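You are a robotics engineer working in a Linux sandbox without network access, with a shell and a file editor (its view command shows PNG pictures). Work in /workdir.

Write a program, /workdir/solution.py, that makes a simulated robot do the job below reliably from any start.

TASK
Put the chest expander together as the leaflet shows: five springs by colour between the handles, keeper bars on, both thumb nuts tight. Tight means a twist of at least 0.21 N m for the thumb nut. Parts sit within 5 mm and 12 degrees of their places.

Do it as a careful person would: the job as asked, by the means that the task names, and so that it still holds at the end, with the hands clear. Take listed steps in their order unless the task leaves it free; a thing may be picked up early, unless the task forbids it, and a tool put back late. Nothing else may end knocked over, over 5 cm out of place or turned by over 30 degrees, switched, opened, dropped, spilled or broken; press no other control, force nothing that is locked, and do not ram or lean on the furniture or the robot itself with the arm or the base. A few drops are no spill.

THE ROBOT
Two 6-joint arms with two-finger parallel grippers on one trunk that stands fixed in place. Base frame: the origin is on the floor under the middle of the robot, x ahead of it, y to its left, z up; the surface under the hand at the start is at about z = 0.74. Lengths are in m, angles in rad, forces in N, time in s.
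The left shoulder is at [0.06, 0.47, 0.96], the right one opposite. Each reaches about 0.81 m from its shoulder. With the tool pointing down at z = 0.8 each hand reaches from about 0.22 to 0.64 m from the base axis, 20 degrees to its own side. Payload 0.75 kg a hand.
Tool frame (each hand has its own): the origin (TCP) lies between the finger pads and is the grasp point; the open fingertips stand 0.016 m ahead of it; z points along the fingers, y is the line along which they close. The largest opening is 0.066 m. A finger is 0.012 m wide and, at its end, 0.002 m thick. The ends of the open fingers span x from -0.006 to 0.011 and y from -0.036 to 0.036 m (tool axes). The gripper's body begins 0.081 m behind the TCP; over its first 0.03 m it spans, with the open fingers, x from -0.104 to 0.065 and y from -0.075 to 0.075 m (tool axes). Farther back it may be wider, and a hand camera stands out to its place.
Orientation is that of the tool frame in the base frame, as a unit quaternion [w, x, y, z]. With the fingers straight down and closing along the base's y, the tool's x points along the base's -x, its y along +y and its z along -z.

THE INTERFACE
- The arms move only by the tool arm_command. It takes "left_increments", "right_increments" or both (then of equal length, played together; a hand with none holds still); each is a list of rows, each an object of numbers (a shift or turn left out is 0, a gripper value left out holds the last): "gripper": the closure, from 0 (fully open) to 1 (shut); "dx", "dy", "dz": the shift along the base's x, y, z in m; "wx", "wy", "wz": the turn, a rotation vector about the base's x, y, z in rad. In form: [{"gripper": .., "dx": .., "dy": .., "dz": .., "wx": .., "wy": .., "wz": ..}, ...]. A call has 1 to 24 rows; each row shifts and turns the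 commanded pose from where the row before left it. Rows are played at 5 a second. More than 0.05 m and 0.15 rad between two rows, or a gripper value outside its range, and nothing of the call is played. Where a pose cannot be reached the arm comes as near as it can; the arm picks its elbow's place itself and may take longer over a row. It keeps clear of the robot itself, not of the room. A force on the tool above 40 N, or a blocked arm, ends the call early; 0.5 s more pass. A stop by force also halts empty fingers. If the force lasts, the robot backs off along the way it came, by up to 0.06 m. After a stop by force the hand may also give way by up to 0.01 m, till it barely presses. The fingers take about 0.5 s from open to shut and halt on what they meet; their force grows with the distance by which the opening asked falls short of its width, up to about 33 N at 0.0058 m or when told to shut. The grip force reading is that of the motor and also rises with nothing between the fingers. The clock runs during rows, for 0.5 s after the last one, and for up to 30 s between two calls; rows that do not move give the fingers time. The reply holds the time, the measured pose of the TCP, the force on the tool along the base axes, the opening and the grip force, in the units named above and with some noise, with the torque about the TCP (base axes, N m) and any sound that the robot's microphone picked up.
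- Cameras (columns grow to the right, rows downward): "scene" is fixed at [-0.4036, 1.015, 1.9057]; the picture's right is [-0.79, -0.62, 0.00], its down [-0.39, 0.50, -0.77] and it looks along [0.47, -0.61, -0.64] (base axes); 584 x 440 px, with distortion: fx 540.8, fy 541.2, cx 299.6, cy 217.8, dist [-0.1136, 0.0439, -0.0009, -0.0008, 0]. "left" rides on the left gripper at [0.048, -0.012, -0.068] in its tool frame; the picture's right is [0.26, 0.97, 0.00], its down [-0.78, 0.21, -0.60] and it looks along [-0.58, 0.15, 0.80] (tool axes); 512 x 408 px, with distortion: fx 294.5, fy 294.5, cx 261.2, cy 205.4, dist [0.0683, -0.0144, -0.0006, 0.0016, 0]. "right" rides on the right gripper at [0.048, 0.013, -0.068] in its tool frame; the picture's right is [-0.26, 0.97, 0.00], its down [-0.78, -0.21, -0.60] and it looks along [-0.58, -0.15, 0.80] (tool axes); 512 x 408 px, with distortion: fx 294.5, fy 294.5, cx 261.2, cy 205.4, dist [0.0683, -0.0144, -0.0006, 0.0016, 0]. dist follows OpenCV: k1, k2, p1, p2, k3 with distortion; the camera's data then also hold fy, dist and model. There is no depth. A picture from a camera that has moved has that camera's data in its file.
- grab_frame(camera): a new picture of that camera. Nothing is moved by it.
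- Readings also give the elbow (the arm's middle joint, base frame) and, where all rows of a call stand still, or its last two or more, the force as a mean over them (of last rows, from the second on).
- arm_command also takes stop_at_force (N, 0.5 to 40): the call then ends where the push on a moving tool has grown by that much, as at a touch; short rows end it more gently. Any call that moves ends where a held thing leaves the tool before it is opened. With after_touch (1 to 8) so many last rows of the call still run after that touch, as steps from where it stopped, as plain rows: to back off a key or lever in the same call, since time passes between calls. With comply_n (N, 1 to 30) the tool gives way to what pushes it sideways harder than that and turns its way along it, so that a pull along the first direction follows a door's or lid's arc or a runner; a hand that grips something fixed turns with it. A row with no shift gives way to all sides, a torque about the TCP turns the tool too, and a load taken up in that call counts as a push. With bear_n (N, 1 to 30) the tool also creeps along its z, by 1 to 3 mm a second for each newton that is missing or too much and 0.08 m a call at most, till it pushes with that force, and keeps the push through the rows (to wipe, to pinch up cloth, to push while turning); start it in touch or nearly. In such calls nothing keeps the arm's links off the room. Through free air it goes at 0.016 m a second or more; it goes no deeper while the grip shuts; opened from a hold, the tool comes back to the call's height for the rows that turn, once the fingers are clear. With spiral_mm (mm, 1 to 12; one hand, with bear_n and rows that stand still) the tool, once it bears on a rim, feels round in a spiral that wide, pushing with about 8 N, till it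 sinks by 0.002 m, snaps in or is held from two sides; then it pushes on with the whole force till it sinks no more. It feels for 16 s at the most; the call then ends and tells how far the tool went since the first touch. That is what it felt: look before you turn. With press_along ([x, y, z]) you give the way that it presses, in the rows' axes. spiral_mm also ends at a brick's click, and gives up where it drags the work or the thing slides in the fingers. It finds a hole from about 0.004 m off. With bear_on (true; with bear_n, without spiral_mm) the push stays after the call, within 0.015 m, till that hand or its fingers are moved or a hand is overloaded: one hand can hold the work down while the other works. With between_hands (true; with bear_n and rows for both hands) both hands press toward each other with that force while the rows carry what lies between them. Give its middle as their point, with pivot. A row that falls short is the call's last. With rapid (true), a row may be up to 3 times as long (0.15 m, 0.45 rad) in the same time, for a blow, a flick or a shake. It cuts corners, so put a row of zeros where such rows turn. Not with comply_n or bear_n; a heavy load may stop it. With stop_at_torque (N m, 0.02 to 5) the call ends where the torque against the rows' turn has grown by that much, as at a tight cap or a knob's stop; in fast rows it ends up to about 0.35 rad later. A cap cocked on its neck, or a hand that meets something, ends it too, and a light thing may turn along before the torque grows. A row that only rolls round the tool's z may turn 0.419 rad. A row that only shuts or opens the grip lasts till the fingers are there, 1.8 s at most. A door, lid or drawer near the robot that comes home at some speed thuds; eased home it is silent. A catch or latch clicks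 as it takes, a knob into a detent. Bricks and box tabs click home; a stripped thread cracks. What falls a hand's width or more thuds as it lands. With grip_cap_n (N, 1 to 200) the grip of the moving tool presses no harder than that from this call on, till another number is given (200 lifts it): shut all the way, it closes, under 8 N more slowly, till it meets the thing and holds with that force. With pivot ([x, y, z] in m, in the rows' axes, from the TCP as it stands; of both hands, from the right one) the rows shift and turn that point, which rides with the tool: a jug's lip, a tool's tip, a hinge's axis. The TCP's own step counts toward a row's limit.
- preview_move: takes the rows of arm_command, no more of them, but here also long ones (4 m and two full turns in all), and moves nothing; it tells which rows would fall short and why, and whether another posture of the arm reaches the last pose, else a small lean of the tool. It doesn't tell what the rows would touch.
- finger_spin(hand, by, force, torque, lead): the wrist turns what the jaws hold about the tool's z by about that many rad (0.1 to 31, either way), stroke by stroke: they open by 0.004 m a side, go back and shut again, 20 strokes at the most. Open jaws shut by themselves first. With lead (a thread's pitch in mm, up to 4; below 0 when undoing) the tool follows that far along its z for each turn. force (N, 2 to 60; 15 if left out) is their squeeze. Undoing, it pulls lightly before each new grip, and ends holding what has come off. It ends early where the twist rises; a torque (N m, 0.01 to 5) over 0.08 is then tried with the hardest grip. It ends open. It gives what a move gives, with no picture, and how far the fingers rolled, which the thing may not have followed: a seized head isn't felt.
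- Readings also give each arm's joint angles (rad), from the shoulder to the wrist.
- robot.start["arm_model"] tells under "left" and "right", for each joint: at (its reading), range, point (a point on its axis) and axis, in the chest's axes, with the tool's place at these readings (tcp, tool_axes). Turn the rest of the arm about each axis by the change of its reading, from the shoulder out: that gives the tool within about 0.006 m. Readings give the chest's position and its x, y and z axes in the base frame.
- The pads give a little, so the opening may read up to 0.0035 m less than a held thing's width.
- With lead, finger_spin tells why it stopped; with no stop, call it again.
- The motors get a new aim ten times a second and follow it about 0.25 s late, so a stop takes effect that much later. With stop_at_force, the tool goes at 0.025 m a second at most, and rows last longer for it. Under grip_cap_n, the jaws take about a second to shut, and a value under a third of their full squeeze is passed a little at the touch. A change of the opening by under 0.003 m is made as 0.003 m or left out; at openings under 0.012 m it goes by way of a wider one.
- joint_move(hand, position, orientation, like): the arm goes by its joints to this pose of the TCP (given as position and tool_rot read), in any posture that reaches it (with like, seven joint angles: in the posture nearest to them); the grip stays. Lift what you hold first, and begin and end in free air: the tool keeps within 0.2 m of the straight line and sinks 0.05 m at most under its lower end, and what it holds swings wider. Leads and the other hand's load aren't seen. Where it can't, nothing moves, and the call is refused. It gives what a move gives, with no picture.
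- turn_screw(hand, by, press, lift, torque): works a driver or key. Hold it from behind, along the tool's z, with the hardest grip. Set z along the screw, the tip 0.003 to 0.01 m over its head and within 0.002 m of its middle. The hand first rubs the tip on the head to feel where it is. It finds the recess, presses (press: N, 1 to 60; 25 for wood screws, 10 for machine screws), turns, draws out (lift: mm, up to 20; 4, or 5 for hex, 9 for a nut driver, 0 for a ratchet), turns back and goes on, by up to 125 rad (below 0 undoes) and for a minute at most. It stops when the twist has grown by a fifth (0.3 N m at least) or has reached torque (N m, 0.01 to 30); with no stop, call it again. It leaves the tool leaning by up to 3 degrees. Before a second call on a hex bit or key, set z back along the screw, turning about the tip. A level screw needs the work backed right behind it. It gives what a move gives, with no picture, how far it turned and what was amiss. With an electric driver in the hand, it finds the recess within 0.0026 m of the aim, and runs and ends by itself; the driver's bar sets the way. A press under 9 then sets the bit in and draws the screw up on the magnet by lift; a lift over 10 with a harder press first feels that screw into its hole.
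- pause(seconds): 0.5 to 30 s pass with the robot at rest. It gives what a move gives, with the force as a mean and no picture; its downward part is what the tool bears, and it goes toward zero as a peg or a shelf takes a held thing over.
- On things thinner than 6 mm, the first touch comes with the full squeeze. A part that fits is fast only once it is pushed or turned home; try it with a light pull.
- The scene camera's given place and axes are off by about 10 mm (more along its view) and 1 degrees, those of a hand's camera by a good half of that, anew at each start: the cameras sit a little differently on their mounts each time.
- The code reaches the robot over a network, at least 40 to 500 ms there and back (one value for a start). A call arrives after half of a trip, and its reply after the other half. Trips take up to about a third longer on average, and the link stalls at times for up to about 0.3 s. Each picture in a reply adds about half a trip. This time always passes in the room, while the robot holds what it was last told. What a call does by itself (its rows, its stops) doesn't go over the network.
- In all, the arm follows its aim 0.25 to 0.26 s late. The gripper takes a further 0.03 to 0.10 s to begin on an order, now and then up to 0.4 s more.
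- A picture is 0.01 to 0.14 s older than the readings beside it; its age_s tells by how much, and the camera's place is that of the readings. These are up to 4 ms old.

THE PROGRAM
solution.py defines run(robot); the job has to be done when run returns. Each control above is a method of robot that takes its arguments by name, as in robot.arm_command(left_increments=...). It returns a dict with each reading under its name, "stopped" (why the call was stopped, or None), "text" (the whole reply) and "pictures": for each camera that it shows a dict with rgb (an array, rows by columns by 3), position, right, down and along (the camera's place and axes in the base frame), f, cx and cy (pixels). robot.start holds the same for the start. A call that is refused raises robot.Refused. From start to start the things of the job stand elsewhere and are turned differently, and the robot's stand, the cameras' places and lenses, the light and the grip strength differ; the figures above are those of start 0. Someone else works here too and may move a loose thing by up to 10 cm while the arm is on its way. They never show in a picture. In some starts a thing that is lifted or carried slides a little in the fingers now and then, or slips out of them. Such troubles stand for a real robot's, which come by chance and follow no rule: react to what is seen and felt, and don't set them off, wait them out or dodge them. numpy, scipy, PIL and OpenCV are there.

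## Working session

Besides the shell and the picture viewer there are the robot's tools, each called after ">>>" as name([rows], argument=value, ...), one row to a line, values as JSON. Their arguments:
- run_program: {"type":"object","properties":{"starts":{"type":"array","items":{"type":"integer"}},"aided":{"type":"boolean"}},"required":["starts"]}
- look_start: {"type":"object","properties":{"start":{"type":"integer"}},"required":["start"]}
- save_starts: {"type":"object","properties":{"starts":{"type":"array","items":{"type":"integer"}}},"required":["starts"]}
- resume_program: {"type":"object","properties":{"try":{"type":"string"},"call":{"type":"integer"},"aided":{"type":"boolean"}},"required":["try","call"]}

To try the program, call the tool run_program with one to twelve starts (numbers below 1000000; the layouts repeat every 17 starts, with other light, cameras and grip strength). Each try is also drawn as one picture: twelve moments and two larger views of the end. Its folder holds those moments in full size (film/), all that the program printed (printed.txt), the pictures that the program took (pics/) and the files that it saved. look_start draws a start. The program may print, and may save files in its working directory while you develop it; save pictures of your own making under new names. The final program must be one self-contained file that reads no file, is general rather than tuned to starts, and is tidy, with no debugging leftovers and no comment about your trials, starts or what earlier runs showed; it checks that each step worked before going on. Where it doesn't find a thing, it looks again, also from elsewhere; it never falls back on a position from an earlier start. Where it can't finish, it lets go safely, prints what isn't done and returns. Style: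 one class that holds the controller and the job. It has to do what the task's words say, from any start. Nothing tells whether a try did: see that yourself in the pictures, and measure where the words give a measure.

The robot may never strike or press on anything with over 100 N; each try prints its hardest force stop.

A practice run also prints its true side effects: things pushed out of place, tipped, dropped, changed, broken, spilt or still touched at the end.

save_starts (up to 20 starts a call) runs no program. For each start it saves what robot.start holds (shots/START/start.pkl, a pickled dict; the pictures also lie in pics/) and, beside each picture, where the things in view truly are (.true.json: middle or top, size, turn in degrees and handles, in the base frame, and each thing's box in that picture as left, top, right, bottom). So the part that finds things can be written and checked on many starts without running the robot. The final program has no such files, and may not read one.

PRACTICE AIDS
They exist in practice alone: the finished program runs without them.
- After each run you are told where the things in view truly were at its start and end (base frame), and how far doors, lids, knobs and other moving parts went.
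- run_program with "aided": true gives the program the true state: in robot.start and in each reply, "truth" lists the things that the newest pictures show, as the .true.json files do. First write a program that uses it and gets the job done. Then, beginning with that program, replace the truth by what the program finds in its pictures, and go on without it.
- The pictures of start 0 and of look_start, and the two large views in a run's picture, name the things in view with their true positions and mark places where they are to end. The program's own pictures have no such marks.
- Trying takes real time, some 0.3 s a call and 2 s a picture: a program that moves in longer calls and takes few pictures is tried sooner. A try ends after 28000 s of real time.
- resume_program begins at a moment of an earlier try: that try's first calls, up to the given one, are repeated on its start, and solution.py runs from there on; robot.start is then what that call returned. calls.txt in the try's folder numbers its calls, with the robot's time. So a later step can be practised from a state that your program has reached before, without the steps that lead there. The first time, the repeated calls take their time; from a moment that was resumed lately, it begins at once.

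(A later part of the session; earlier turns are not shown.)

```bash
cd /workdir; cat src/x14.py; sed -n 1,330p src/f_job.py
```

```text
class Drop(Dev):
    drops=0; limit=3000; most=3
    def call(s,control,**a):
        for arm in s.arms:
            rows=a.get(arm.name+'_increments')
            if rows and len(rows)>=10 and arm.part in s.nuts and not arm.part.model.angle and s.drops<s.most and RNG.random()<0.55 and np.hypot(sum(r.get('dx',0) for r in rows),sum(r.get('dy',0) for r in rows))>0.1:
                k=int(RNG.integers(1,len(rows)-3)); rows=[dict(r) for r in rows[:k+3]]; rows[k]['gripper']=0.5
                super().call(control,**{arm.name+'_increments':rows}); s.drops+=1
                print('DROP',s.calls,arm.name,six(s.tool(arm))[:3]); s.grip(arm,0.0)
                arm.aim,arm.adrift=arm.joints+s.SAG,True
                raise RuntimeError('dropped on purpose')
        return super().call(control,**a)
    def find(s,part,afresh=False):
        super().find(part,afresh); print('FOUND',s.calls,part.name,round(part.model.angle,2),six(part.pose))
    def put_spring(s,spring):
        if s.left.nut.model.angle: return s.turn_up(s.left)
        if not s.right.nut.model.angle and s.drops>=s.most: raise KeyboardInterrupt('done')
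        s.nuts.reverse(); s.left.nut,s.right.nut=s.nuts; s.tries.clear(); print('SWAP')
def run(robot):
    global RNG
    RNG=np.random.default_rng(int(robot.start['pictures']['left']['rgb'].sum()))
    s=begin(robot,cls=Drop); s.keep=True
    try: s.work()
    except BaseException as e: builtins.print('END',repr(e))
    s.mark('end'); finish(s); builtins.print('drops',s.drops,s.lap())

    # -------------------------------------------------------------- handles, springs and keepers

    def watch(self, arm):
        """Points an arm's camera along the springs, from beyond the pegs of its handle."""
        handle = arm.handle.pose
        pose = self.viewpoint(arm, carry(handle, (0, 0, 0.02)), 0.2, yaw_of(handle) + np.pi, (0.4, 0.25))
        if pose is None:
            raise RuntimeError("the handle is out of reach")
        if np.abs(twist(inverse(pose) @ self.tool(arm)) / ([0.015] * 3 + [0.1] * 3)).max() > 1:
            self.travel(arm, pose)

    def inspect(self, *parts):
        """Looks at both handles and at these parts from both ends of the expander."""
        unseen = self.handles + list(parts)
        for arm in self.arms:
            self.watch(arm)
            self.grip(arm, self.OPEN)
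            self.look(arm, *self.handles, *[part for part in parts if part is not self.other(arm).nut])
            unseen = [part for part in unseen if id(part) not in self.view.fits]
        self.miss_parts(unseen)

    @staticmethod
    def miss_parts(parts):
        for part in parts:
            part.missing = not part.holder
        if parts:
            raise RuntimeError(f"a {parts[0].name} cannot be made out")

    def first_place(self):
        return self.site @ flat(0.12, 0, 0, np.pi)

    def put_first(self):
        """Lays the first handle at the site, which is chosen anew by all that has been seen so far."""
        self.site = self.choose_site()
        self.bring(self.handles[0], self.first_place, self.left, 0.001)
        if not self.handles[0].missing:
            self.relate(self.handles[0])

    def is_first_laid(self):
        """Whether the first handle is at the site and leaves room for the second; each try asks for less room."""
        middle = self.level(self.handles[0].pose) @ flat(0.12, 0, 0)
        return (self.off(self.handles[0], self.first_place()) < 0.015
                and self.room(middle[:2, 3], yaw_of(middle)) > 0.004 - 0.001 * self.tries["the first handle"])

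    def turn_first(self):
        """Turns the first handle toward the second, to which springs already tie it."""
        first, second = (handle.pose[:3, 3] for handle in self.handles)
        self.bring(self.handles[0], lambda: flat(*first, bearing(second - first)), self.left, 0.001)

    def facing(self):
        """The second handle's place."""
        return self.level(self.handles[0].pose) @ flat(0.24, 0, 0, np.pi)

    def pegs(self, spring):
        """Where the spring's eyes belong: right, then left."""
        y = 0.028 * (self.springs.index(spring) - 2)
        return np.array([carry(arm.handle.pose, (0, arm.side * y, 0.01125)) for arm in (self.right, self.left)])

    def span(self, spring):
        """By how much the spring's pegs are farther apart than its eyes."""
        return np.linalg.norm(np.diff(self.pegs(spring), axis=0)) - 0.24

    def mismatch(self):
        """How far the pegs are from a spring's length apart; sideways counts half."""
        second, place = self.handles[1].pose, self.facing()
        return max(*[abs(self.span(spring)) for spring in self.springs], np.linalg.norm((second - place)[:3, 3]) / 2,
                   0.02 * abs(wrap(yaw_of(second) - yaw_of(place))))

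    def seat(self, part):
        """The part's pose in the finished expander."""
        if part in self.springs:
            right, left = self.pegs(part)
            return flat(*(left + right) / 2, bearing(left - right))
        lot, height = (self.keepers, 0.0125) if part in self.keepers else (self.nuts, 0.022)
        return self.level(self.handles[lot.index(part)].pose) @ flat(0, 0, height)

    def is_seated(self, part):
        """Whether a part is on its pegs; a nut may still be high on its stud."""
        if part not in self.parts:
            return True
        if part.pose is None or part.holder:
            return False
        if part in self.springs:
            eyes = carry(part.pose, EYES)
            return min(np.linalg.norm(order - self.pegs(part), axis=1).max() for order in (eyes, eyes[::-1])) < 0.005
        if part in self.nuts:
            x, y, z = (inverse(self.seat(part)) @ part.pose)[:3, 3]
            return np.hypot(x, y) < 0.004 and z < 0.0098
        return self.off(part, raised(self.seat(part), 0.002)) < 0.005

    def way_to_seat(self, part, arm):
        """The way for an arm to take a part straight to its seat: nuts held upright, springs by their right end."""
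        seat = self.seat(part)

        def suits(hold, end):
            if part in self.springs:
                return (inverse(seat) @ end @ hold.pose)[0, 3] < -0.07
            return not hold.lean and (part in self.keepers or not hold.tilt)

        return self.best_way(part, seat, arm, suits)

    def in_the_way(self, part):
        work = self.footprint([SimpleNamespace(model=WHOLE)], [self.site])
        return (self.footprint([part], margin=0.01) & work).any()

    def park(self, part, arm):
        """One carry toward a free place near an arm. A keeper bar that lies far out is drawn in first."""
        nearest = min(self.arms, key=lambda hand: self.distance(hand, part.pose[:2, 3]))
        stroke = self.stroke(part, nearest) if part.model is self.bars[0] else 0
        if stroke > 0.012 and not self.best_way(part, part.pose, nearest, lambda hold, end: abs(hold.lean) < 0.2):
            self.rake(part, nearest, stroke)
            return
        spot = self.slots(part)[0] if part in self.springs else self.parking(part, arm)
        self.bring(part, lambda: spot, arm)

    def inward(self, keeper, arm):
        """The keeper bar's level pose with its x toward an arm."""
        return min(self.alike(keeper, self.level(keeper.pose)),
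                   key=lambda pose: self.distance(arm, carry(pose, (0.01, 0, 0))[:2]))

    def stroke(self, keeper, arm):
        """How far a keeper bar can slide toward an arm till it is within easy reach or near another thing."""
        bar = self.inward(keeper, arm)
        others = [part for part in self.parts if part is not keeper and self.place(part)[2, 3] > bar[2, 3] - 0.004]
        taken = self.footprint(others, margin=0.012)
        for stroke in np.arange(0, 0.1, 0.005):
            pose = bar @ flat(stroke + 0.005, 0, 0)
            if self.distance(arm, pose[:2, 3]) < 0.56 or (self.footprint([keeper], [pose]) & taken).any():
                break
        return stroke

    def rake(self, keeper, arm, stroke):
        """Draws a keeper bar toward an arm, with both open fingertips behind it."""
        def tips(x, z):
            return self.inward(keeper, arm) @ downward((x, 0, z), 0, tilt) @ frame(-TIP)

        tilt = np.clip(5 * (self.distance(arm, keeper.pose[:2, 3]) - 0.535), 0.4, 0.75)
        for place in ((0.04, 0.09), (-0.01, 0.03)):
            self.travel(arm, tips(*place))
            if not self.look(arm, keeper):
                self.miss_parts([keeper])
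        self.settle(arm, tips(-0.026, 0.025), 0.002, height=0.003)
        self.move(arm, tips(-0.026, 0.009))
        self.settle(arm, tips(-0.026, 0.006), 0.002, height=0.001, tries=4)
        self.report("behind", keeper, stroke, six(inverse(tips(-0.026, 0.006)) @ self.tool(arm)), self.reply[arm.name + "_contact_force"])
        self.move(arm, tips(stroke - 0.018, 0.006), pace=0.4)
        self.report("raked", keeper, six(inverse(tips(stroke - 0.018, 0.006)) @ self.tool(arm)), self.reply[arm.name + "_contact_force"])
        keeper.pose = frame(stroke * self.inward(keeper, arm)[:3, 0]) @ keeper.pose
        self.shake([keeper], 0.004)
        self.move(arm, tips(-0.018, 0.04), pace=0.5)
        self.move(arm, tips(0.03, 0.08))
        keeper.missing = not self.look(arm, keeper)
        self.report("lies", keeper, six(keeper.pose))

    def topple(self, keeper):
        """Takes a keeper bar that stands on its side to a free place and leans it over there."""
        arm = min(self.arms, key=lambda arm: self.distance(arm, keeper.pose[:2, 3]))
        spot = self.parking(keeper, arm)
        way = self.best_way(keeper, spot, arm)
        if way is None:
            self.bring(keeper, lambda: spot, arm)
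            return
        self.pick(keeper, way)
        self.travel(arm, self.carrying(arm, way.goal, 0.04), pace=0.7)
        outward = (spot[:3, 3] - arm.points[1]) @ way.goal[:3, 0] > 0
        self.tip(arm, way.goal @ frame(rotation=(0, -0.6 if outward else 0.6, 0)), TABLE, 0.008)

    def mate(self, part, arm, marks, entry, depth, bite):
        """Picks a part and lowers it over its pegs, bite by bite, until its marks have come from the entry to the
        depth. Both are heights over its seat."""
        way, other = self.way_to_seat(part, arm), self.other(arm)
        if way is None:
            raise RuntimeError("it is out of reach")
        turned = inverse(self.seat(part)) @ way.goal
        handles, seen = (arm.handle, (other if part in self.springs else arm).handle), set()
        self.pick(part, way)
        if part not in self.nuts:
            self.watch(other)

        def goal(rise):
            pose = self.carrying(arm, self.seat(part) @ turned, rise)
            if pose[2, 2] > -0.85 or abs(part.pose[1, 2] - arm.hold.pose[2, 1]) > 0.35:
                raise RuntimeError("it sits askew in the hand")
            return pose

        def gaps():
            return carry(self.place(part), marks) - carry(self.seat(part) @ turned, marks)

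        def observe(what, *needed):
            seen.discard(id(part))
            self.check_hold(arm, arm.handle)
            seen.update(self.view.fits)
            if part not in self.nuts:
                self.look(other, part, *self.handles)
                seen.update(self.view.fits)
            self.report(what, part, mm(gaps()).ravel(), six(part.pose @ arm.hold.pose))
            self.miss_parts([thing for thing in (part, *needed) if id(thing) not in seen])
            if part in self.springs and abs(self.span(part)) > 0.003:
                raise RuntimeError("the handles have shifted")

        self.travel(arm, self.aloft(arm, goal(0.075)), pace=0.6)
        observe("high")
        self.move(arm, goal(entry + 0.02), pace=0.6)
        for _ in range(4):
            observe("over")
            self.move(arm, goal(entry + 0.007), pace=0.5)
            for _ in range(3):
                self.settle(arm, goal(entry + 0.003), 0.001, carry(part.pose, marks), tries=6)
                observe("hover", *handles)
                if np.linalg.norm(gaps()[:, :2], axis=1).max() < 0.0017:
                    break
            self.settle(arm, goal(entry + 0.003), 0.0007, carry(part.pose, marks), 0.002)
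            aside = np.eye(4)
            for k in range(8):
                target = max(depth, min(gaps()[:, 2].mean(), entry) - bite)
                self.nudge(arm, aside @ goal(target), carry(part.pose, marks), touch=True, pace=0.1)
                height = gaps()[:, 2].mean()
                self.report("lowered", part, mm(gaps()).ravel(), self.reply[arm.name + "_contact_force"])
                if height < depth + 0.003:
                    break
                if height > target + 0.6 * bite:
                    aside = frame(turn((0, 0, 2.4 * k))[0] * 0.0004 * np.sqrt(k))
                    self.settle(arm, aside @ goal(height + 0.002), 0.0007, carry(part.pose, marks), tries=4)
            self.doubt[part.at, part.at] += self.slid(part, 0.5)
            observe("down")
            if np.linalg.norm(gaps()[:, :2], axis=1).max() < 0.004 and gaps()[:, 2].max() < depth + 0.0043 and (
                    part in self.springs or self.place(part)[2, 2] > 0.99):
                return
            self.move(arm, raised(self.tool(arm), entry + 0.012 - gaps()[:, 2].min()), pace=0.4)
        raise RuntimeError("it does not go on")

    def put_on(self, part, arm, marks, entry):
        self.mate(part, arm, marks, entry, 0.002, 0.006)
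        self.let_go(arm)
        part.missing = not self.look(arm, part, *self.handles)
        self.report("sits", part, six(inverse(self.seat(part)) @ part.pose), self.is_seated(part), mm(self.mismatch()))

    def put_spring(self, spring):
        self.put_on(spring, self.right, EYES, 0.023 if spring is self.springs[2] else 0.012)

    def put_keeper(self, arm):
        """Puts a keeper bar on, if all springs prove to be on. What is then fixed needs no place of its own."""
        if all(keeper in self.parts for keeper in self.keepers):
            self.inspect(*self.springs)
            self.report("inspected", arm.keeper, [self.is_seated(spring) for spring in self.springs])
            if not all(map(self.is_seated, self.springs)):
                raise RuntimeError("a spring is off its pegs")
        if not self.is_seated(arm.keeper):
            self.put_on(arm.keeper, arm, HOLES, 0.0205)
        if arm.keeper.missing or not self.is_seated(arm.keeper):
            raise RuntimeError("it does not lie on its pegs")
        self.parts.remove(arm.keeper)
        arm.handle.model = self.barred
        if self.other(arm).keeper not in self.parts:
            self.table &= ~self.footprint(self.springs, margin=0.02)
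            self.parts = [part for part in self.parts if part not in self.springs]

    # -------------------------------------------------------------------------------- the nuts

    def start_nut(self, arm):
        """Sets a nut on its stud and gives it a first turn while pressing."""
        self.mate(arm.nut, arm, np.zeros((1, 3)), 0.0115, 0.0055, 0.003)
        self.hand_over(arm.nut, None)
        arm.part = None
        if self.tool(arm)[2, 2] < -0.995:
            self.roll(arm, min(self.wound(arm) + 2.9, 2.0), 0.25)
        self.grip(arm, 0.048)
        self.rise(arm)
        self.shake([arm.handle], 0.002)
        self.shake([arm.nut], 0.002, 0.002)
        arm.nut.missing = not self.look(arm, arm.nut, arm.handle)
        self.report("started", arm.nut, six(inverse(self.seat(arm.nut)) @ arm.nut.pose))

    def steady(self, arm):
        """Holds a handle by its grip, so that the other hand can turn a nut against it."""
        way = self.best_way(arm.handle, arm.handle.pose, arm, lambda hold, end: not hold.tilt and not hold.lean)
        if way is None:
            raise RuntimeError("the handle is out of reach")
        self.grasp(arm.handle, way)
        arm.part = None
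        self.relax(arm)

    def tie(self, arm):
        """Tells the filter that a nut sits upright on its stud."""
        def expect():
            rates = self.place_rates(arm.nut) - self.place_rates(arm.handle)
            return inverse(arm.handle.pose) @ arm.nut.pose, adjoint(inverse(arm.nut.pose)) @ rates

        pose = expect()[0]
        self.fuse(expect, flat(0, 0, pose[2, 3], yaw_of(pose)), spread(1, 1, 0, 0.03, 0.03, 0) / 0.0003 ** 2)

    def jostle(self, arm, held=False):
        """Allows for a nut and its handle having moved together; while held, the nut has followed the fingers."""
        shift = frame((carry(self.tool(arm), self.NUT) - arm.nut.pose[:3, 3]) * (held, held, 0))
        arm.nut.pose, arm.handle.pose = shift @ arm.nut.pose, shift @ arm.handle.pose
        self.shake([arm.nut], 0.003, 0.0015)
        self.shake([arm.handle], 0.003)
        self.rests(arm.handle, TABLE, 0.001)
        self.tie(arm)

    def see_nut(self, arm):
        """Looks at a nut on its stud, or at least at its handle."""
        if not self.look(arm, arm.nut, arm.handle) and id(arm.handle) not in self.view.fits:
            self.miss_parts([arm.nut, arm.handle])
        self.check_nut(arm)

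    def check_nut(self, arm):
        if not self.is_seated(arm.nut):
            arm.down = False
            raise RuntimeError("it is not on its stud")
        self.tie(arm)

    def height(self, nut):
        return (nut.pose - self.seat(nut))[2, 3]

    def nut_pose(self, arm, yaw):
        """The tool pose for turning a nut, with the fingertips clear of the keeper."""
        x, y, z = self.seat(arm.nut)[:3, 3]
        return downward((x, y, max(z, arm.nut.pose[2, 3])), yaw) @ frame(-self.NUT)

    def take_nut(self, arm, wound, force):
        """Winds the open hand back, centres it on the nut and shuts it."""
        self.roll(arm, self.wound(arm) - wound)
        self.see_nut(arm)
        goal = self.nut_pose(arm, yaw_of(self.tool(arm)))
        self.settle(arm, goal, 0.0012, tries=6)
        self.relax(arm)
        self.report("take", arm.nut, mm(self.height(arm.nut)), mm(carry(inverse(self.tool(arm)), arm.nut.pose[:3, 3])), six(arm.handle.pose), self.lap())
        if np.linalg.norm(self.miss(arm, goal)) > 0.005:
```

```bash
cd /workdir; sed -n 330,600p src/f_job.py
```

```text
        if np.linalg.norm(self.miss(arm, goal)) > 0.005:
            raise RuntimeError("the fingers do not get to it")
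        self.grip(arm, 0.0, grip_cap_n=force)
        if not 0.021 < arm.width < 0.03:
            raise RuntimeError("the fingers missed it")

    def leave_nut(self, arm):
        self.jostle(arm, held=True)
        self.release(arm)

    def come_to_nut(self, arm):
        """Takes hold of the far handle with the other hand, and lowers the open fingers round a nut."""
        self.steady(self.other(arm))
        yaw = yaw_of(arm.handle.pose) + np.pi
        self.travel(arm, raised(self.nut_pose(arm, yaw), 0.02))
        self.grip(arm, 0.048)
        arm.drag = arm.drag or np.mean([self.inch(arm) for _ in range(10)])
        self.jostle(arm)
        self.see_nut(arm)
        self.move(arm, raised(self.nut_pose(arm, yaw), 0.003), pace=0.5)

    def hands_off(self, arm):
        """Lets go of the far handle, lifts both hands and looks at the expander and the nut."""
        self.rise(self.other(arm))
        self.rise(arm)
        self.jostle(arm)
        self.rests(arm.handle, TABLE)
        self.inspect(arm.nut)
        self.check_nut(arm)
        self.report("square", arm.nut, mm(self.height(arm.nut)), mm(self.skew(arm)), mm(self.skew(self.other(arm))), mm(self.span(self.springs[2])))

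    def run_down(self, arm):
        """Turns a nut stroke by stroke with a light grip until it bears on the keeper. Keeps the stud in its place."""
        self.come_to_nut(arm)
        home, low = self.level(arm.handle.pose), 0
        for _ in range(14):
            self.take_nut(arm, 2.9, 20)
            height = self.height(arm.nut)
            aside = carry(inverse(home), carry(self.tool(arm), self.NUT))[1]
            shift = -aside * home[:3, 1] * (abs(aside) > 0.004) - (0, 0, 0.003 * (height > 0.0063))
            if shift.any():
                self.nudge(arm, frame(shift) @ self.tool(arm), touch=True, pace=0.5)
            stopped = self.roll(arm, self.wound(arm) + 2.9, 0.25, stop_at_torque=0.07)
            self.report("stroke", arm.nut, mm(shift), mm(self.miss(arm, self.nut_pose(arm, 0))), self.wound(arm), arm.width, self.tq(arm))
            self.leave_nut(arm)
            low += height < 0.0015
            if stopped or low > 2:
                break
        self.hands_off(arm)
        arm.down = self.height(arm.nut) < 0.0025
        if not arm.down:
            raise RuntimeError("it does not run down")

    def skew(self, arm):
        """How far the other handle's stud lies beside the middle line of an arm's handle."""
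        return (inverse(self.level(self.place(arm.handle))) @ self.place(self.other(arm).handle))[1, 3]

    def square(self, arm):
        """Takes up the play of the eyes, which sets the handles parallel. The first nut to be tight also fixes
        the angle of the springs, so until then the holding hand steers that angle. Gives the skew it has reached."""
        other = self.other(arm)
        push = self.place(other.handle)[:3, 0] * (0.008 if other.tight else -0.008)
        for _ in range(2):
            self.nudge(other, frame(push) @ self.tool(other), touch=True, pace=0.4)
            self.report("drawn", arm.nut, six(self.place(other.handle)), mm(self.miss(arm, self.nut_pose(arm, 0))), self.reply[other.name + "_contact_force"], self.reply[arm.name + "_contact_force"])
        for _ in range(0 if other.tight else 5):
            for hand in self.arms:
                self.doubt[hand.at_play, hand.at_play] += np.diag(self.PLAY ** 2)       # the links give under the pull
            self.look(other, other.handle)
            self.jostle(arm, held=True)
            self.see_nut(arm)
            self.report("skew", arm.nut, mm(self.skew(arm)), mm(self.skew(other)), mm(carry(inverse(self.tool(arm)), arm.nut.pose[:3, 3])))
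            if id(arm.handle) not in self.view.fits or abs(self.skew(arm) - self.bent) < 0.0015:
                break
            self.roll(other, np.clip(0.8 * (self.bent - self.skew(arm)) / 0.325, -0.1, 0.1), 0.03)
        torque = self.reply[other.name + "_moment"][2]
        if not other.tight and torque > -0.1:
            self.roll(other, -(min(torque, 0.35) + 0.15) / self.STIFFNESS)       # it leans against the coming twist
            self.report("leans", arm.nut, torque, self.reply[other.name + "_moment"][2])
        return self.skew(arm)

    def inch(self, arm):
        """Turns the wrist on by a little and gives its motor's torque."""
        self.roll(arm, 0.06, still=2)
        return -chain(arm, arm.joints)[0][:3, 2] @ self.reply[arm.name + "_moment"]

    def tighten(self, arm):
        """Turns the held nut in until the twist is ample or the fingers slip.
        Gives the greatest twist, which counts only if the nut has stayed between the pads."""
        readings, twists, pulling = [], np.zeros(1), True
        while self.wound(arm) > -2.9 and not arm.adrift and arm.width > 0.022:
            readings.append(self.inch(arm) - arm.drag)
            twists = np.convolve(readings, np.ones(3) / 3)
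            if twists.max() > 1.7 * self.TWIST or (twists > 0.8 * self.TWIST).sum() >= 10:
                break
            if pulling and twists.max() > 0.6 * self.TWIST:
                self.relax(self.other(arm))
                pulling = False
        self.report("tightened", arm.nut, arm.drag, np.round(readings, 2), twists.max(), self.wound(arm), arm.width)
        greatest = twists.max() * (arm.width > 0.022)
        self.leave_nut(arm)
        return greatest

    def fasten(self, arm):
        """Backs a nut off, squares the expander and tightens the nut."""
        self.come_to_nut(arm)
        self.take_nut(arm, 1.0, 200)
        self.roll(arm, -1.5, 0.15)
        reached = self.square(arm)
        greatest = self.tighten(arm)
        for _ in range(2):
            if greatest < 1.5 * self.TWIST:                                     # a newly centred grip holds more
                self.take_nut(arm, 1.0, 200)
                greatest = max(greatest, self.tighten(arm))
        self.hands_off(arm)
        if greatest < 1.2 * self.TWIST or self.height(arm.nut) > 0.003:
            arm.down = greatest > 0.5 * self.TWIST and self.height(arm.nut) < 0.003
            raise RuntimeError("it does not get tight")
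        error = self.skew(arm) - self.SPARE
        if abs(error) > self.leeway + 0.0012 * self.other(arm).tight:
            self.bent, self.leeway = np.clip((self.bent + reached - error) / 2, -0.007, 0.005), self.leeway * 1.15
            raise RuntimeError("the expander is out of square")
        arm.tight = True
        print(f"The {arm.name} thumb nut has taken a twist of {greatest:.2f} N m.")

    def turning_place(self, arm):
        """A place on an arm's emptied board where the hand has room to tilt sideways, along the pose's x."""
        middle = self.boards[self.arms.index(arm)].pose[:3, 3]
        spot = min((middle + (x, arm.side * 0.04, BOARD) for x in np.linspace(-0.06, 0.06, 5)),
                   key=lambda spot: abs(self.distance(arm, spot[:2]) - 0.43))
        return flat(*spot, bearing(spot - arm.points[1]) + arm.side * 1.3)

    def turn_up(self, arm):
        """Takes a tumbled nut to a turning place, or there tips it back by up to a quarter turn."""
        nut, model = arm.nut, arm.nut.model
        if self.distance(arm, self.turning_place(arm)[:2, 3]) > 0.52:
            arm = self.other(arm)
        spot = self.turning_place(arm)
        if not model.period:
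            self.forget(nut, flat(*nut.pose[:3, 3], yaw_of(spot)), self.shaken(nut, 0.002, 0.001))
        if np.linalg.norm((nut.pose - spot)[:3, 3]) > 0.03 or abs(wrap(yaw_of(nut.pose) - yaw_of(spot))) > 0.35:
            self.bring(nut, lambda: spot, arm)
            return
        self.pick(nut, SimpleNamespace(arm=arm, hold=model.slanted))
        middle = frame((0, 0, model.middle * 1e-3))
        goal = nut.home @ middle @ frame(rotation=(0, -min(model.angle, 1.38), 0)) @ inverse(middle)
        self.tip(arm, goal, nut.home[2, 3], 0.004)

    # --------------------------------------------------------------------------------- the job

    def plan(self):
        """Finds all parts, chooses where to build and gives each arm the handle, keeper and nut of its end."""
        self.survey()
        self.handles.sort(key=lambda handle: handle.pose[1, 3])
        self.relate(self.handles[0])
        self.site = self.choose_site()
        for lot in (self.keepers, self.nuts):
            lot.sort(key=lambda part: -self.distance(self.right, part.pose[:2, 3]))
        for arm, handle, keeper, nut in zip(self.arms, self.handles, self.keepers, self.nuts):
            arm.handle, arm.keeper, arm.nut = handle, keeper, nut

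    def steps(self):
        """The steps that are not done, as name, part and action, in the leaflet's order."""
        first, second = self.handles
        bare = all(keeper in self.parts for keeper in self.keepers)
        loose = [k for k in (2, 1, 3, 0, 4) if bare and not self.is_seated(self.springs[k])]
        if loose and self.mismatch() > (0.0017 if len(loose) == 5 else 0.0024):
            if len(loose) == 5 and not self.is_first_laid():
                yield "the first handle", first, self.put_first
            if len(loose) < 5 and abs(self.skew(self.left)) > 0.012:
                yield "turning the first handle", first, self.turn_first
            yield "the second handle", second, partial(self.bring, second, self.facing, self.right, 0.0007, True)
        for arm in (self.right, self.left):
            for part in (arm.keeper, arm.nut):
                if not self.is_seated(part) and (loose and self.in_the_way(part)
                                                 or not part.model.angle and not self.way_to_seat(part, arm)):
                    yield f"fetching the {arm.name} {part.name}", part, partial(self.park, part, arm)
        for k in loose:
            spring, name = self.springs[k], f"spring {k + 1} ({self.springs[k].name})"
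            if k == loose[0] and not self.way_to_seat(spring, self.right):
                yield "fetching " + name, spring, partial(self.park, spring, self.right)
            yield name, spring, partial(self.put_spring, spring)
        for arm in self.arms:
            if arm.keeper.model.angle:
                yield f"laying the {arm.name} keeper bar flat", arm.keeper, partial(self.topple, arm.keeper)
            if arm.keeper in self.parts:
                yield f"the {arm.name} keeper bar", arm.keeper, partial(self.put_keeper, arm)
        for arm in self.arms:
            if arm.nut.model.angle:
                yield f"turning up the {arm.name} thumb nut", arm.nut, partial(self.turn_up, arm)
            if not arm.down and not self.is_seated(arm.nut):
                yield f"putting on the {arm.name} thumb nut", arm.nut, partial(self.start_nut, arm)
            if not arm.down:
                yield f"running down the {arm.name} thumb nut", arm.nut, partial(self.run_down, arm)
            if not arm.tight:
                yield f"tightening the {arm.name} thumb nut", arm.nut, partial(self.fasten, arm)

    def empty_hands(self):
        """Brings both hands up, open and empty; what they hold is laid down."""
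        for arm in self.arms:
            part = arm.part
            if part in self.handles and self.place(part)[2, 3] < TABLE + 0.015:
                self.let_go(arm)
                part.missing = True
            self.rise(arm)
            if arm.part and arm.width < arm.hold.width - 0.006:
                self.hand_over(part, None)
                arm.part, part.missing = None, True
            elif arm.part:
                homes = (self.slots(part) if part in self.springs else []) + ([] if part.home is None else [part.home])
                home = min((pose for home in homes for pose in self.alike(part, home)),
                           key=lambda pose: strain(arm, pose @ arm.hold.pose))
                self.lay(arm, lambda: home)
            if arm.width < self.OPEN - 0.004:
                self.grip(arm, self.OPEN)
        for arm in self.arms:
            arm.adrift |= np.abs(arm.bias - self.SAG)[[0, 3, 4, 5]].max() > 0.013
            if arm.adrift:
                self.rest(arm)

    def slots(self, spring):
        """The free places for a spring on the rails of its board, the nearest to the right arm first."""
        others = [part for part in self.springs if part is not spring and part.pose is not None and not part.holder]
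        taken = self.footprint(others, margin=0.008)
        slots = [self.boards[1].pose @ flat(0, 0.042 * k, 0.01925) for k in range(-2, 3)]
        slots.sort(key=lambda slot: self.distance(self.right, slot[:2, 3]))
        overlaps = [(self.footprint([spring], [slot]) & taken).sum() for slot in slots]
        return [slot for slot, overlap in zip(slots, overlaps) if overlap == min(overlaps)]

    def next_step(self, failures):
        """Finds whatever has gone missing and does the first step that is not done."""
        self.empty_hands()
        if self.site is None:
            self.plan()
        suspect = self.undone[0][1] if failures % 3 == 2 else None
        for arm in self.arms if suspect else ():
            self.doubt[arm.at_offsets, arm.at_offsets] += np.eye(6) * 0.005 ** 2
        for part in self.parts:
            if part.pose is None or part.missing or part is suspect:
                self.find(part, afresh=part is suspect)
        self.undone = list(self.steps())
        for name, _, action in self.undone[:1]:
            print("Next:", name)
            self.tries[name] += 1
            action()

    def work(self):
        """Does step after step as long as that gets on, then takes the empty hands aside and tells the outcome."""
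        failures = 0
        while self.undone and failures < 10 and max(self.tries.values(), default=0) < 16:
            failures = 0 if self.attempt(partial(self.next_step, failures)) else failures + 1
        if not self.attempt(self.empty_hands):
            self.attempt(self.empty_hands)
        for arm in self.arms:
            self.attempt(partial(self.rest, arm))
        names = [name for name, _, _ in self.undone]
        print("Not done: " + ", ".join(names) if names else "The chest expander is put together.")

    @staticmethod
    def attempt(action):
        """Tells whether the action went through."""
        try:
            action()
        except Exception as trouble:
            print("Trouble:", trouble)
            return False
        return True
```

```bash
cd /workdir; cat src/e_handle.py
```

```text
    # ------------------------------------------------------------------- taking and laying down

    @staticmethod
    def level(pose):
        return flat(*pose[:3, 3], yaw_of(pose))

    def grasp_frame(self, part):
        """The part's pose as the holds are reckoned from it: a long part's roll and a doubtful slant do not count."""
        if part.holder and not part.model.period:
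            axis = part.holder.hold.pose[:3, :3] @ part.pose[:3, 2]
            slant = np.cross((0, 0, 1), axis) * (axis[2] < 0.997)
            return frame(part.pose[:3, 3], part.holder.hold.pose[:3, :3].T @ turn(slant))
        if part in self.springs:
            along = part.pose[:3, 0]
            across = np.cross(part.holder.hold.pose[2, :3] if part.holder else (0, 0, 1), along)
            across /= np.linalg.norm(across)
            return frame(part.pose[:3, 3], np.c_[along, across, np.cross(along, across)])
        if part.holder:
            return part.pose
        roll = np.arctan2(part.pose[2, 0], part.pose[2, 2]) if part in self.keepers else 0
        pose = part.pose @ frame(rotation=(0, roll, 0))
        return self.level(pose) if pose[2, 2] > 0.998 else pose

    def carrying(self, arm, goal, rise=0.0):
        """The tool pose that has the held part so far above the goal."""
        return raised(goal, rise) @ inverse(self.grasp_frame(arm.part))

    @staticmethod
    def alike(part, pose):
        """All poses in which the part would lie just as in this one."""
        return [pose @ flat(0, 0, 0, yaw) for yaw in np.arange(0, 6.2, part.model.period or np.pi / 6)]

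    def crowded(self, part, tool, width):
        """Whether the opened fingers would meet another part."""
        points = 1e-3 * np.array([(x * (1 + rise / 25), side * (width * 500 + outer * (2 + rise * 0.45)), 16 - rise)
                                  for x in (-4, 3, 10) for side in (1, -1) for outer in (0, 1)
                                  for rise in (0, 6, 12, 20, 30)])
        return any(inside(other.model, carry(inverse(other.pose) @ tool, points), 5e-4) for other in self.parts
                   if other is not part and other not in self.boards and other.pose is not None and not other.holder)

    def ways(self, arm, part, start, goal):
        """The cost of each hold for carrying a part from start to goal, and the goal's best form for it."""
        poses = np.array([hold.pose for hold in part.model.holds])
        goals = self.alike(part, goal)
        there = np.array([strain(arm, goal @ poses) for goal in goals])
        costs = np.array([hold.cost for hold in part.model.holds]) + strain(arm, start @ poses) + there.min(0)
        return costs, [goals[k] for k in there.argmin(0)]

    def best_way(self, part, goal, arm, suits=lambda hold, end: True, wary=True, start=None):
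        """Hold and goal for one carry, or None if the arm cannot do it. Unless wary, it may brush a neighbour."""
        start = self.grasp_frame(part) if start is None else start
        costs, goals = self.ways(arm, part, start, goal)
        for cost, hold, end in sorted(zip(costs, part.model.holds, goals), key=lambda option: option[0]):
            poses = [raised(pose @ hold.pose, rise) for pose in (start, end) for rise in (0, 0.08)]
            if (cost < np.inf and suits(hold, end) and all(self.reach(arm, pose, 0.42) is not None for pose in poses)
                    and not (wary and self.crowded(part, poses[0], hold.width + 0.008))):
                return SimpleNamespace(cost=cost, arm=arm, hold=hold, goal=end)
        return None

    def free_poses(self, model, height, ignored, yaws, rank, margin, count=12):
        """For each heading, the best-ranked places where a model fits on the bare table."""
        others = [part for part in self.parts if part not in ignored and part.pose is not None and not part.holder]
        free = (self.table & ~self.footprint(others, margin=margin)).astype(np.uint8)
        for yaw in yaws:
            corners = ground_plan(model, flat(0, 0, 0, yaw)) / MAP_PITCH
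            half = int(np.abs(corners).max()) + 1
            kernel = np.zeros((2 * half + 1, 2 * half + 1), np.uint8)
            cv2.fillConvexPoly(kernel, np.rint(corners + half).astype(np.int32), 1)
            places = MAP_CORNER + MAP_PITCH * np.argwhere(cv2.erode(free, kernel, borderValue=0))[:, ::-1]
            for k in np.argsort(rank(places, yaw))[:count * 4:4]:
                yield flat(*places[k], height, yaw)

    def exposure(self, part, places):
        """How readily a part that is dropped at these places would roll over the edge of the known table."""
        inland = cv2.distanceTransform(self.table.astype(np.uint8), cv2.DIST_L2, 5) * MAP_PITCH
        columns, rows = np.rint((places - MAP_CORNER) / MAP_PITCH).astype(int).T
        return {"nut": 2.5, "spring": 1.0}.get(part.kind, 0.25) * np.maximum(1 - inland[rows, columns] / 0.15, 0) ** 2

    @staticmethod
    def distance(arm, places):
        """From the arm's shoulder, as seen from above."""
        return np.linalg.norm(places - arm.points[1][:2], axis=-1)

    def stopover(self, part, goal, first, last, limit):
        """A way for the first arm to a free place from which the last arm takes the part on at less than this cost."""
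        start = self.grasp_frame(part)
        height, yaws = TABLE + 0.0075 * (part in self.springs), np.arange(0, part.model.period or 0.1, np.pi / 6)

        def rank(places, _):
            far = np.maximum(self.distance(first, places), self.distance(last, places)).clip(0.55)
            return far + 0.06 * self.exposure(part, places) + 0.05 * np.linalg.norm(places - start[:2, 3], axis=1)

        def cost(pose):
            carries = self.ways(first, part, start, pose)[0].min() + self.ways(last, part, pose, goal)[0].min()
            return carries + self.exposure(part, pose[:2, 3])

        poses = [pose for pose in self.free_poses(grown(part.model, 0.011), height, [part], yaws, rank, 0.015)
                 if self.off(part, pose) > 0.02]
        for wary, pose in itertools.product((True, False), sorted(poses, key=cost)[:12]):
            way = self.best_way(part, pose, first, wary=wary)
            onward = way and self.best_way(part, goal, last, wary=wary, start=pose)
            if onward and onward.cost < limit:
                return way
        return None

    def approach(self, arm, part, hold):
        """Brings the fingers to a hold, after a look from above and another from close by."""
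        model, goal = part.model, self.grasp_frame(part) @ hold.pose
        for rise in (0.08, 0.022):
            self.travel(arm, raised(goal, rise))
            if not self.look(arm, part):
                part.missing = True
                raise RuntimeError("it is not where it was")
            if part.model is not model:
                raise RuntimeError("it lies another way up")
            before, goal = goal, self.grasp_frame(part) @ hold.pose
            if np.abs(twist(inverse(before) @ goal) / ([0.012] * 3 + [0.12] * 3)).max() > 1:
                raise RuntimeError("it has been moved")
        self.grip(arm, hold.width + 0.012)
        self.settle(arm, raised(goal, 0.018), 0.0015, height=0.003)
        self.move(arm, raised(goal, 0.003))
        self.settle(arm, goal, 0.001, height=0.001, tries=5)
        self.shake([part], 0.0005)
        if np.linalg.norm(self.miss(arm, goal)) > 0.0035:
            raise RuntimeError("the fingers do not get to it")

    def grasp(self, part, way):
        """Shuts the fingers on a part."""
        arm, hold = way.arm, way.hold
        self.approach(arm, part, hold)
        self.grip(arm, 0.0)
        self.report("gripped", part, mm(arm.width), six(inverse(self.grasp_frame(part) @ hold.pose) @ self.tool(arm)))
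        if not -0.005 < arm.width - hold.width < 0.003:
            self.grip(arm, hold.width + 0.012)
            raise RuntimeError("the fingers missed it")
        # The shut fingers have centred the part and squared it to their faces.
        tips = self.tool(arm) @ frame(TIP)
        off = twist(inverse(tips) @ self.grasp_frame(part) @ hold.pose @ frame(TIP))
        off *= (0, 1, 0, 0, 0, part.model.period > 0)
        off[3] = 0 if hold.round else np.arcsin((inverse(tips) @ part.pose)[1, 2])
        self.forget(part, frame(TIP) @ step(-off) @ inverse(tips) @ part.pose)
        part.holder, arm.part, arm.hold = arm, part, hold
        self.doubt[part.at, part.at] += self.slid(part, 1.0)

    def pick(self, part, way):
        if part.pose[2, 3] < TABLE + BOARD + 0.003:
            part.home = self.level(part.pose)
        self.grasp(part, way)
        self.move(way.arm, raised(self.tool(way.arm), 0.035), pace=0.4)
        if part in self.springs:
            self.rise(way.arm)
            self.check_hold(way.arm)

    def check_hold(self, arm, *others):
        """Checks by the opening and by a picture that the part is in the hand, and learns how it sits there."""
        part = arm.part
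        if arm.width < arm.hold.width - 0.006:
            raise RuntimeError("it has slipped out")
        seen = self.look(arm, part, *others)
        self.report("held", part, mm(arm.width), six(part.pose @ arm.hold.pose))
        return seen

    def let_go(self, arm, margin=0.004):
        """Opens a little, rises clear, and only then opens wide."""
        part, arm.part = arm.part, None
        self.hand_over(part, None)
        self.shake([part], 0.0008, 0.002)
        self.grip(arm, arm.hold.width + 2 * margin)
        self.move(arm, raised(self.tool(arm), 0.03), pace=0.4)
        self.grip(arm, self.OPEN)
        self.move(arm, raised(self.tool(arm), 0.04))

    def lower(self, arm, goal):
        """Takes the held part down to its place. If it has swung in the fingers, its low end is set down first
        and the hand comes down about that end."""
        part, swung = arm.part, arm.part.pose
        swing = np.arcsin(np.cross(arm.hold.pose[2, :3], self.grasp_frame(part)[:3, 2])[1])
        if abs(swing) < 0.14:
            self.move(arm, self.carrying(arm, goal, 0.007), pace=0.5)
            return
        part.pose = frame(TIP, (0, -swing, 0)) @ frame(-TIP) @ swung
        end = self.carrying(arm, goal, 0.003)
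        lowest = part.model.points[carry(end @ swung, part.model.points)[:, 2].argmin()]
        self.report("swung", part, np.degrees(swing))
        self.move(arm, frame(carry(end @ part.pose, lowest) - carry(end @ swung, lowest)) @ end, pace=0.5)
        self.move(arm, end, pace=0.3)

    def lay(self, arm, goal, within=0.002, watched=False, sliding=False):
        """Lays the held part down; goal() tells where. The other hand's camera may help."""
        part = arm.part
        if sliding:
            self.move(arm, raised(self.tool(arm), 0.004), pace=0.5)
            self.check_hold(arm)
        else:
            above = raised(goal() @ arm.hold.pose, 0.04)
            self.travel(arm, self.aloft(arm, above) if part in self.springs else above, pace=0.7)
            self.check_hold(arm)
            self.lower(arm, goal())
        if watched:
            self.look(self.other(arm), *self.handles)
        corners = carry(part.pose, np.array([part.model.low, part.model.high]) * (1, 1, 0))
        self.settle(arm, self.carrying(arm, goal(), 0.0025), within, corners, 0.001)
        self.report("laid", part, six(inverse(goal()) @ self.place(part)), self.reply[arm.name + "_contact_force"])
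        self.let_go(arm)
        self.rests(part, goal()[2, 3])
        part.missing = not self.look(arm, part)
        self.report("lies", part, six(inverse(goal()) @ self.place(part)))

    def tip(self, arm, goal, ground, margin):
        """Stands the held part on its edge, so that it falls over when the fingers open by the margin."""
        part = arm.part
        goal = raised(goal, ground - carry(goal, part.model.points)[:, 2].min())
        self.move(arm, self.carrying(arm, goal, 0.03), pace=0.6)
        self.check_hold(arm)
        self.move(arm, self.carrying(arm, goal, 0.005), pace=0.5)
        self.settle(arm, self.carrying(arm, goal, 0.0005), 0.005, height=0.001, tries=5)
        self.report("tipped", part, six(inverse(goal) @ self.place(part)), self.reply[arm.name + "_contact_force"])
        self.let_go(arm, margin)
        self.find(part, afresh=True)
        self.report("now", part, part.model.angle, six(part.pose))

    def rests(self, part, height, within=0.0002):
        """Tells the filter that a part has come to lie level at this height."""
        self.shake([part], 0, 0.01)
        self.fuse(lambda: (part.pose, adjoint(inverse(part.pose)) @ self.place_rates(part)),
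                  flat(*part.pose[:2, 3], height, yaw_of(part.pose)), spread(0, 0, 1, 0.1, 0.1, 0) / within ** 2)

    def off(self, part, goal):
        """How far the rim of a part is from where the goal would have it."""
        corners = np.array(list(itertools.product(*zip(part.model.low, part.model.high))))
        if not part.model.period:
            return np.linalg.norm(part.pose[:3, 3] - goal[:3, 3])
        return min(np.linalg.norm(carry(part.pose, corners) - carry(pose, corners), axis=1).max()
                   for pose in self.alike(part, goal))

    def bring(self, part, goal, arm, within=0.002, watched=False):
        """One carry toward a place on the table: to the place itself, or else to a stopover on the way there."""
        near = self.off(part, goal()) < 0.018 or part in self.handles and any(map(self.is_seated, self.springs))
        way = self.best_way(part, goal(), arm, lambda hold, end: not near or np.trace(inverse(end) @ part.pose) > 3)
        if not way or way.cost > 1:
            for first in sorted(self.arms, key=lambda first: self.distance(first, part.pose[:2, 3])):
                detour = self.stopover(part, goal(), first, arm, way.cost - 0.3 if way else np.inf)
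                if detour:
                    self.report("stopover", part, first.name, six(detour.goal), detour.hold.tilt, detour.hold.lean)
                    self.pick(part, detour)
                    self.lay(first, lambda: detour.goal)
                    return
        if not way:
            raise RuntimeError(f"a {part.name} is out of reach")
        turned = inverse(goal()) @ way.goal
        if watched:
            self.watch(self.other(arm))
        (self.grasp if near else self.pick)(part, way)
        self.lay(arm, lambda: goal() @ turned, within, watched, near)

    def room(self, places, yaw):
        """How far the expander would stay from the boards, with its middle at these places."""
        own, gaps = turn((0, 0, yaw))[:2, :2], []
        for board in self.boards:
            axes = np.c_[own, board.pose[:2, :2]]
            extent = WHOLE.high[:2] @ np.abs(own.T @ axes) + board.model.high[:2] @ np.abs(board.pose[:2, :2].T @ axes)
            gaps.append((np.abs((places - board.pose[:2, 3]) @ axes) - extent).max(-1))
        return np.minimum(*gaps)

    def choose_site(self):
        """The middle of the expander, x toward the left handle: on bare table, each stud well within an arm's reach."""
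        def rank(places, yaw):
            half, room = 0.12 * np.array([np.cos(yaw), np.sin(yaw)]), self.room(places, yaw)
            far = np.maximum(self.distance(self.left, places + half), self.distance(self.right, places - half))
            tight = 0.008 / np.maximum(room, 0.002) + 1000 * np.maximum(0.002 - room, 0)
            return far + np.maximum((far - 0.53) / 0.04, 0) ** 3 + tight + 1.5 * abs(yaw - np.pi / 2)

        options, yaws = [], np.radians(np.arange(30, 151, 2))
        for overhang in (0, 0.008, 0.016):
            core = grown(WHOLE, np.array([0, -overhang, 0]))
            options += [(rank(pose[:2, 3], yaw_of(pose)) + 40 * overhang, pose)
                        for pose in self.free_poses(core, TABLE, self.parts, yaws, rank, 0.0, 1)]
        if not options:
            raise RuntimeError("there is no room on the table")
        return min(options, key=lambda option: option[0])[1]

    def parking(self, part, arm):
        """A free place beside the work, well within an arm's reach."""
        def rank(places, _):
            aside, far = np.linalg.norm(places - self.site[:2, 3], axis=-1), self.distance(arm, places)
            return (np.abs(far - 0.42) + 0.1 * aside + self.exposure(part, places)
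                    + 10 * np.maximum(0.3 - aside, 0) + 10 * np.maximum(far - 0.54, 0))

        options = [(rank(pose[:2, 3], yaw) - 20 * room, pose) for yaw in (np.pi / 2, 0) for room in (0.02, 0.004)
                   for pose in self.free_poses(grown(part.model, room), TABLE, [part], [yaw], rank, 0.01, 1)]
        if not options:
            raise RuntimeError("there is no room on the table")
        return min(options, key=lambda option: option[0])[1]
```

```bash
cd /workdir; sed -n 60,200p runs/041_start280/log.txt | cut -c1-170
```

```text
   L176 l ok ha83/0/1 *ke95/0/2
176 held keeper bar 19.2 [-0.   0.   1.9  0.1 -0.4 -0. ]
179 laid keeper bar [ 0.6 -0.9  2.1  0.  -0.2  0.1] [-2.7, 3.5, 2.2]
   L185 l ok ha90/0/1 *ke100/0/1
185 lies keeper bar [ 0.6 -1.4  0.   0.  -0.  -0.2]
MARK 185 185 t 273.8
STEP t 274 wall 278
Next: fetching the right keeper bar
   L189 r ok ha74/0/2 *ke98/0/2
   L192 r ok ha76/0/1 *ke96/2/1
199 gripped keeper bar 19.2 [-0.7  1.1 -2.8 -0.3  0.3  0.2]
   L206 r ok *ke98/0/3
206 held keeper bar 19.2 [-1.4 -0.1  2.  -0.4 -0.6 -0.1]
208 laid keeper bar [ 0.2 -1.7  1.6 -0.2  0.1 -0.1] [-3.0, -0.9, 3.0]
   L214 r ok bl81/0/2 *ke100/2/1
214 lies keeper bar [ 3.2  0.9 -2.2 -0.2 -2.5  0.1]
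MARK 214 214 t 314.6
STEP t 315 wall 313
Next: fetching the right thumb nut
214 stopover thumb nut left [440.   8. 740.   0.   0. -60.] 0.17 0
   L217 l ok ke96/0/2 *th92/0/2 th95/0/1
   L220 l ok ke90/0/1 *th94/0/2 th95/0/1
226 gripped thumb nut 27.0 [-0.5 -0.1  0.5 -0.2 -0.   0.1]
   L233 l ok ha95/0/1 bl73/0/1 *th98/0/1
233 held thumb nut 26.8 [ 0.2 -0.1 -0.8  0.2  1.4 -0.4]
236 laid thumb nut [-0.1  0.7  1.6  0.   1.3  0.6] [-2.9, 3.8, -1.1]
   L242 l ok ha92/0/1 bl79/0/1 *th88/0/2
242 lies thumb nut [ 1.8  0.7  0.1 -0.   0.   0.6]
MARK 242 242 t 347.7
STEP t 348 wall 344
Next: fetching the right thumb nut
   L246 r ok ha87/0/1 ha76/0/0 *th95/0/1
   L249 r ok ha100/0/1 ha79/0/1 *th87/0/0
255 gripped thumb nut 27.0 [ 0.9  0.2 -0.8 -0.2  0.2 -0.1]
   L262 r ok re100/0/1 *th96/0/2
262 held thumb nut 27.0 [-0.2  0.2 -0.9  0.4  0.9  0. ]
264 laid thumb nut [-1.  -0.3  2.3 -0.9 -0.3 -0.3] [-5.7, -0.4, 3.9]
   L270 r ok re94/0/1 bl91/0/0 *th88/0/2
270 lies thumb nut [-0.   0.6 -0.  -0.   0.  -0.3]
MARK 270 270 t 385.9
STEP t 386 wall 377
Next: spring 3 (red spring)
SWAP
MARK 270 270 t 385.9
STEP t 386 wall 377
Next: fetching the right thumb nut
270 stopover thumb nut left [468.   0. 740.   0.   0. -60.] 0.32 0
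   L273 l ok ke99/0/1 *th94/0/2
   L276 l ok ke97/0/1 *th97/0/1
284 gripped thumb nut 27.2 [ 0.2  0.2  0.9 -0.3 -0.1 -0.3]
   L291 l ok ha100/0/1 bl78/0/1 *th97/0/1
291 held thumb nut 27.2 [ 0.3 -0.1 -0.6 -0.1  0.8  0.4]
294 laid thumb nut [ 1.  -0.2  3.4  0.4  0.  -0.7] [3.4, -1.8, -2.0]
   L300 l ok ha90/0/1 *th96/0/1
300 lies thumb nut [ 0.9 -0.3  0.1  0.  -0.  -0.7]
MARK 300 300 t 421.3
STEP t 421 wall 410
Next: fetching the right thumb nut
   L304 r ok *th95/0/1
   L307 r ok ha92/0/1 *th84/0/1
315 gripped thumb nut 25.3 [-0.4 -0.6  0.2  0.3 -0.3 -0. ]
   L322 r ok re88/0/1 *th98/0/3
322 held thumb nut 25.3 [-1.4  0.1  0.3 -0.1  4.4  0. ]
325 laid thumb nut [-1.   0.2  1.8 -4.2 -1.7  0.1] [-0.4, 0.3, -1.4]
   L331 r ok re96/0/1 *th87/0/1
331 lies thumb nut [ 0.4  1.7 -0.  -0.   0.   0.1]
MARK 331 331 t 461.5
STEP t 462 wall 446
Next: fetching the right thumb nut
   L334 r ok re97/0/1 *th84/0/1
   L337 r ok *th78/0/1
344 gripped thumb nut 25.3 [-0.   0.  -0.2  0.1 -0.1 -0. ]
   L347 r ok *th95/0/2
347 held thumb nut 25.3 [ 0.3 -0.  -1.2  0.1  1.7 -0. ]
349 laid thumb nut [ 0.4 -1.4  2.8 -1.4 -0.3 -0.1] [8.3, 1.2, -2.4]
   L355 r ok re96/0/1 *th88/0/1
355 lies thumb nut [ 1.5 -0.5  0.  -0.   0.  -0.1]
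MARK 355 355 t 482.6
STEP t 483 wall 465
Next: fetching the right thumb nut
   L360 r ok re94/0/1 *th86/0/0
   L363 r ok *th80/0/1
372 gripped thumb nut 25.3 [-1.2 -0.6  0.4  0.8 -0.5 -0.4]
   L375 r ok *th91/0/2
375 held thumb nut 25.3 [ 0.8 -0.1 -1.6  0.1  1.9  0.4]
378 laid thumb nut [ 0.6 -0.8  3.1 -1.2 -0.9 -0.5] [-5.8, -0.4, -0.8]
   L384 r ok re96/0/1 *th91/0/1
384 lies thumb nut [ 0.5 -0.3 -0.  -0.   0.  -0.5]
MARK 384 384 t 512.9
STEP t 513 wall 490
Next: fetching the right thumb nut
   L387 r ok re99/0/1 *th85/0/1
   L390 r ok *th81/0/2
398 gripped thumb nut 25.3 [-0.1 -0.  -1.1 -0.   0.7 -0. ]
   L401 r ok *th92/0/2
401 held thumb nut 25.3 [-0.6 -0.  -0.6  0.   0.7  0. ]
402 laid thumb nut [ 0.4 -0.1  3.3 -1.1 -0.6 -0.5] [-3.9, -0.3, -0.6]
   L408 r ok re97/0/1 *th89/0/1
408 lies thumb nut [ 0.4  1.   0.   0.   0.  -0.5]
MARK 408 408 t 533.8
STEP t 534 wall 509
Next: fetching the right thumb nut
   L411 r ok re96/0/1 *th88/0/0
   L414 r ok *th80/0/1
424 gripped thumb nut 25.3 [ 1.9 -0.1 -0.8  0.   0.1  0. ]
   L427 r ok *th93/0/2
427 held thumb nut 25.3 [-1.2 -0.  -0.5  0.1  1.3 -0. ]
427 laid thumb nut [ 1.6 -0.6  2.3 -1.2 -0.8 -0.5] [15.9, 2.0, -1.3]
   L433 r ok re96/0/0 *th86/0/1
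433 lies thumb nut [ 1.7  0.4  0.  -0.   0.  -0.5]
MARK 433 433 t 555.4
STEP t 555 wall 528
Next: fetching the right thumb nut
   L436 r ok re96/0/0 *th87/0/0
   L439 r ok *th79/0/2
446 gripped thumb nut 25.3 [ 0.1  0.5 -0.6 -0.1  0.   0.2]
   L449 r ok *th93/0/2
449 held thumb nut 25.3 [-0.  -0.  -0.5  0.1  1.5 -0.3]
450 laid thumb nut [ 0.   1.3  2.9 -0.6 -0.6  0.4] [9.3, 1.1, -1.8]
   L456 r ok re96/0/1 *th90/0/1
456 lies thumb nut [ 0.1  2.4  0.  -0.   0.   0.4]
MARK 456 456 t 575.6
STEP t 576 wall 546
Next: fetching the right thumb nut
   L459 r ok re96/0/1 *th87/0/0
   L462 r ok re78/0/0 *th80/0/0
470 gripped thumb nut 25.3 [ 0.1  0.1 -0.9 -0.  -0.4 -0.1]
   L473 r ok *th93/0/1
473 held thumb nut 25.3 [-0.4 -0.  -0.1  0.2  1.7  0.1]
473 laid thumb nut [ 1.3  1.   3.4 -1.4 -1.   0.4] [8.2, 1.0, -2.9]
   L479 r ok re96/0/1 *th86/0/1
479 lies thumb nut [ 1.9  1.8  0.  -0.   0.   0.4]
MARK 479 479 t 595.9
STEP t 596 wall 564
Next: fetching the right thumb nut
   L482 r ok re96/0/3 *th88/0/1
   L485 r ok *th83/0/1
492 gripped thumb nut 25.3 [-1.7  1.2 -1.  -0.6 -0.3 -0.1]
   L495 r ok *th91/0/2
495 held thumb nut 25.3 [ 1.   0.  -0.6  0.2  1.8  0. ]
498 laid thumb nut [ 0.3  0.6  2.7 -1.1 -1.1 -0.1] [6.8, 0.4, 0.3]
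```

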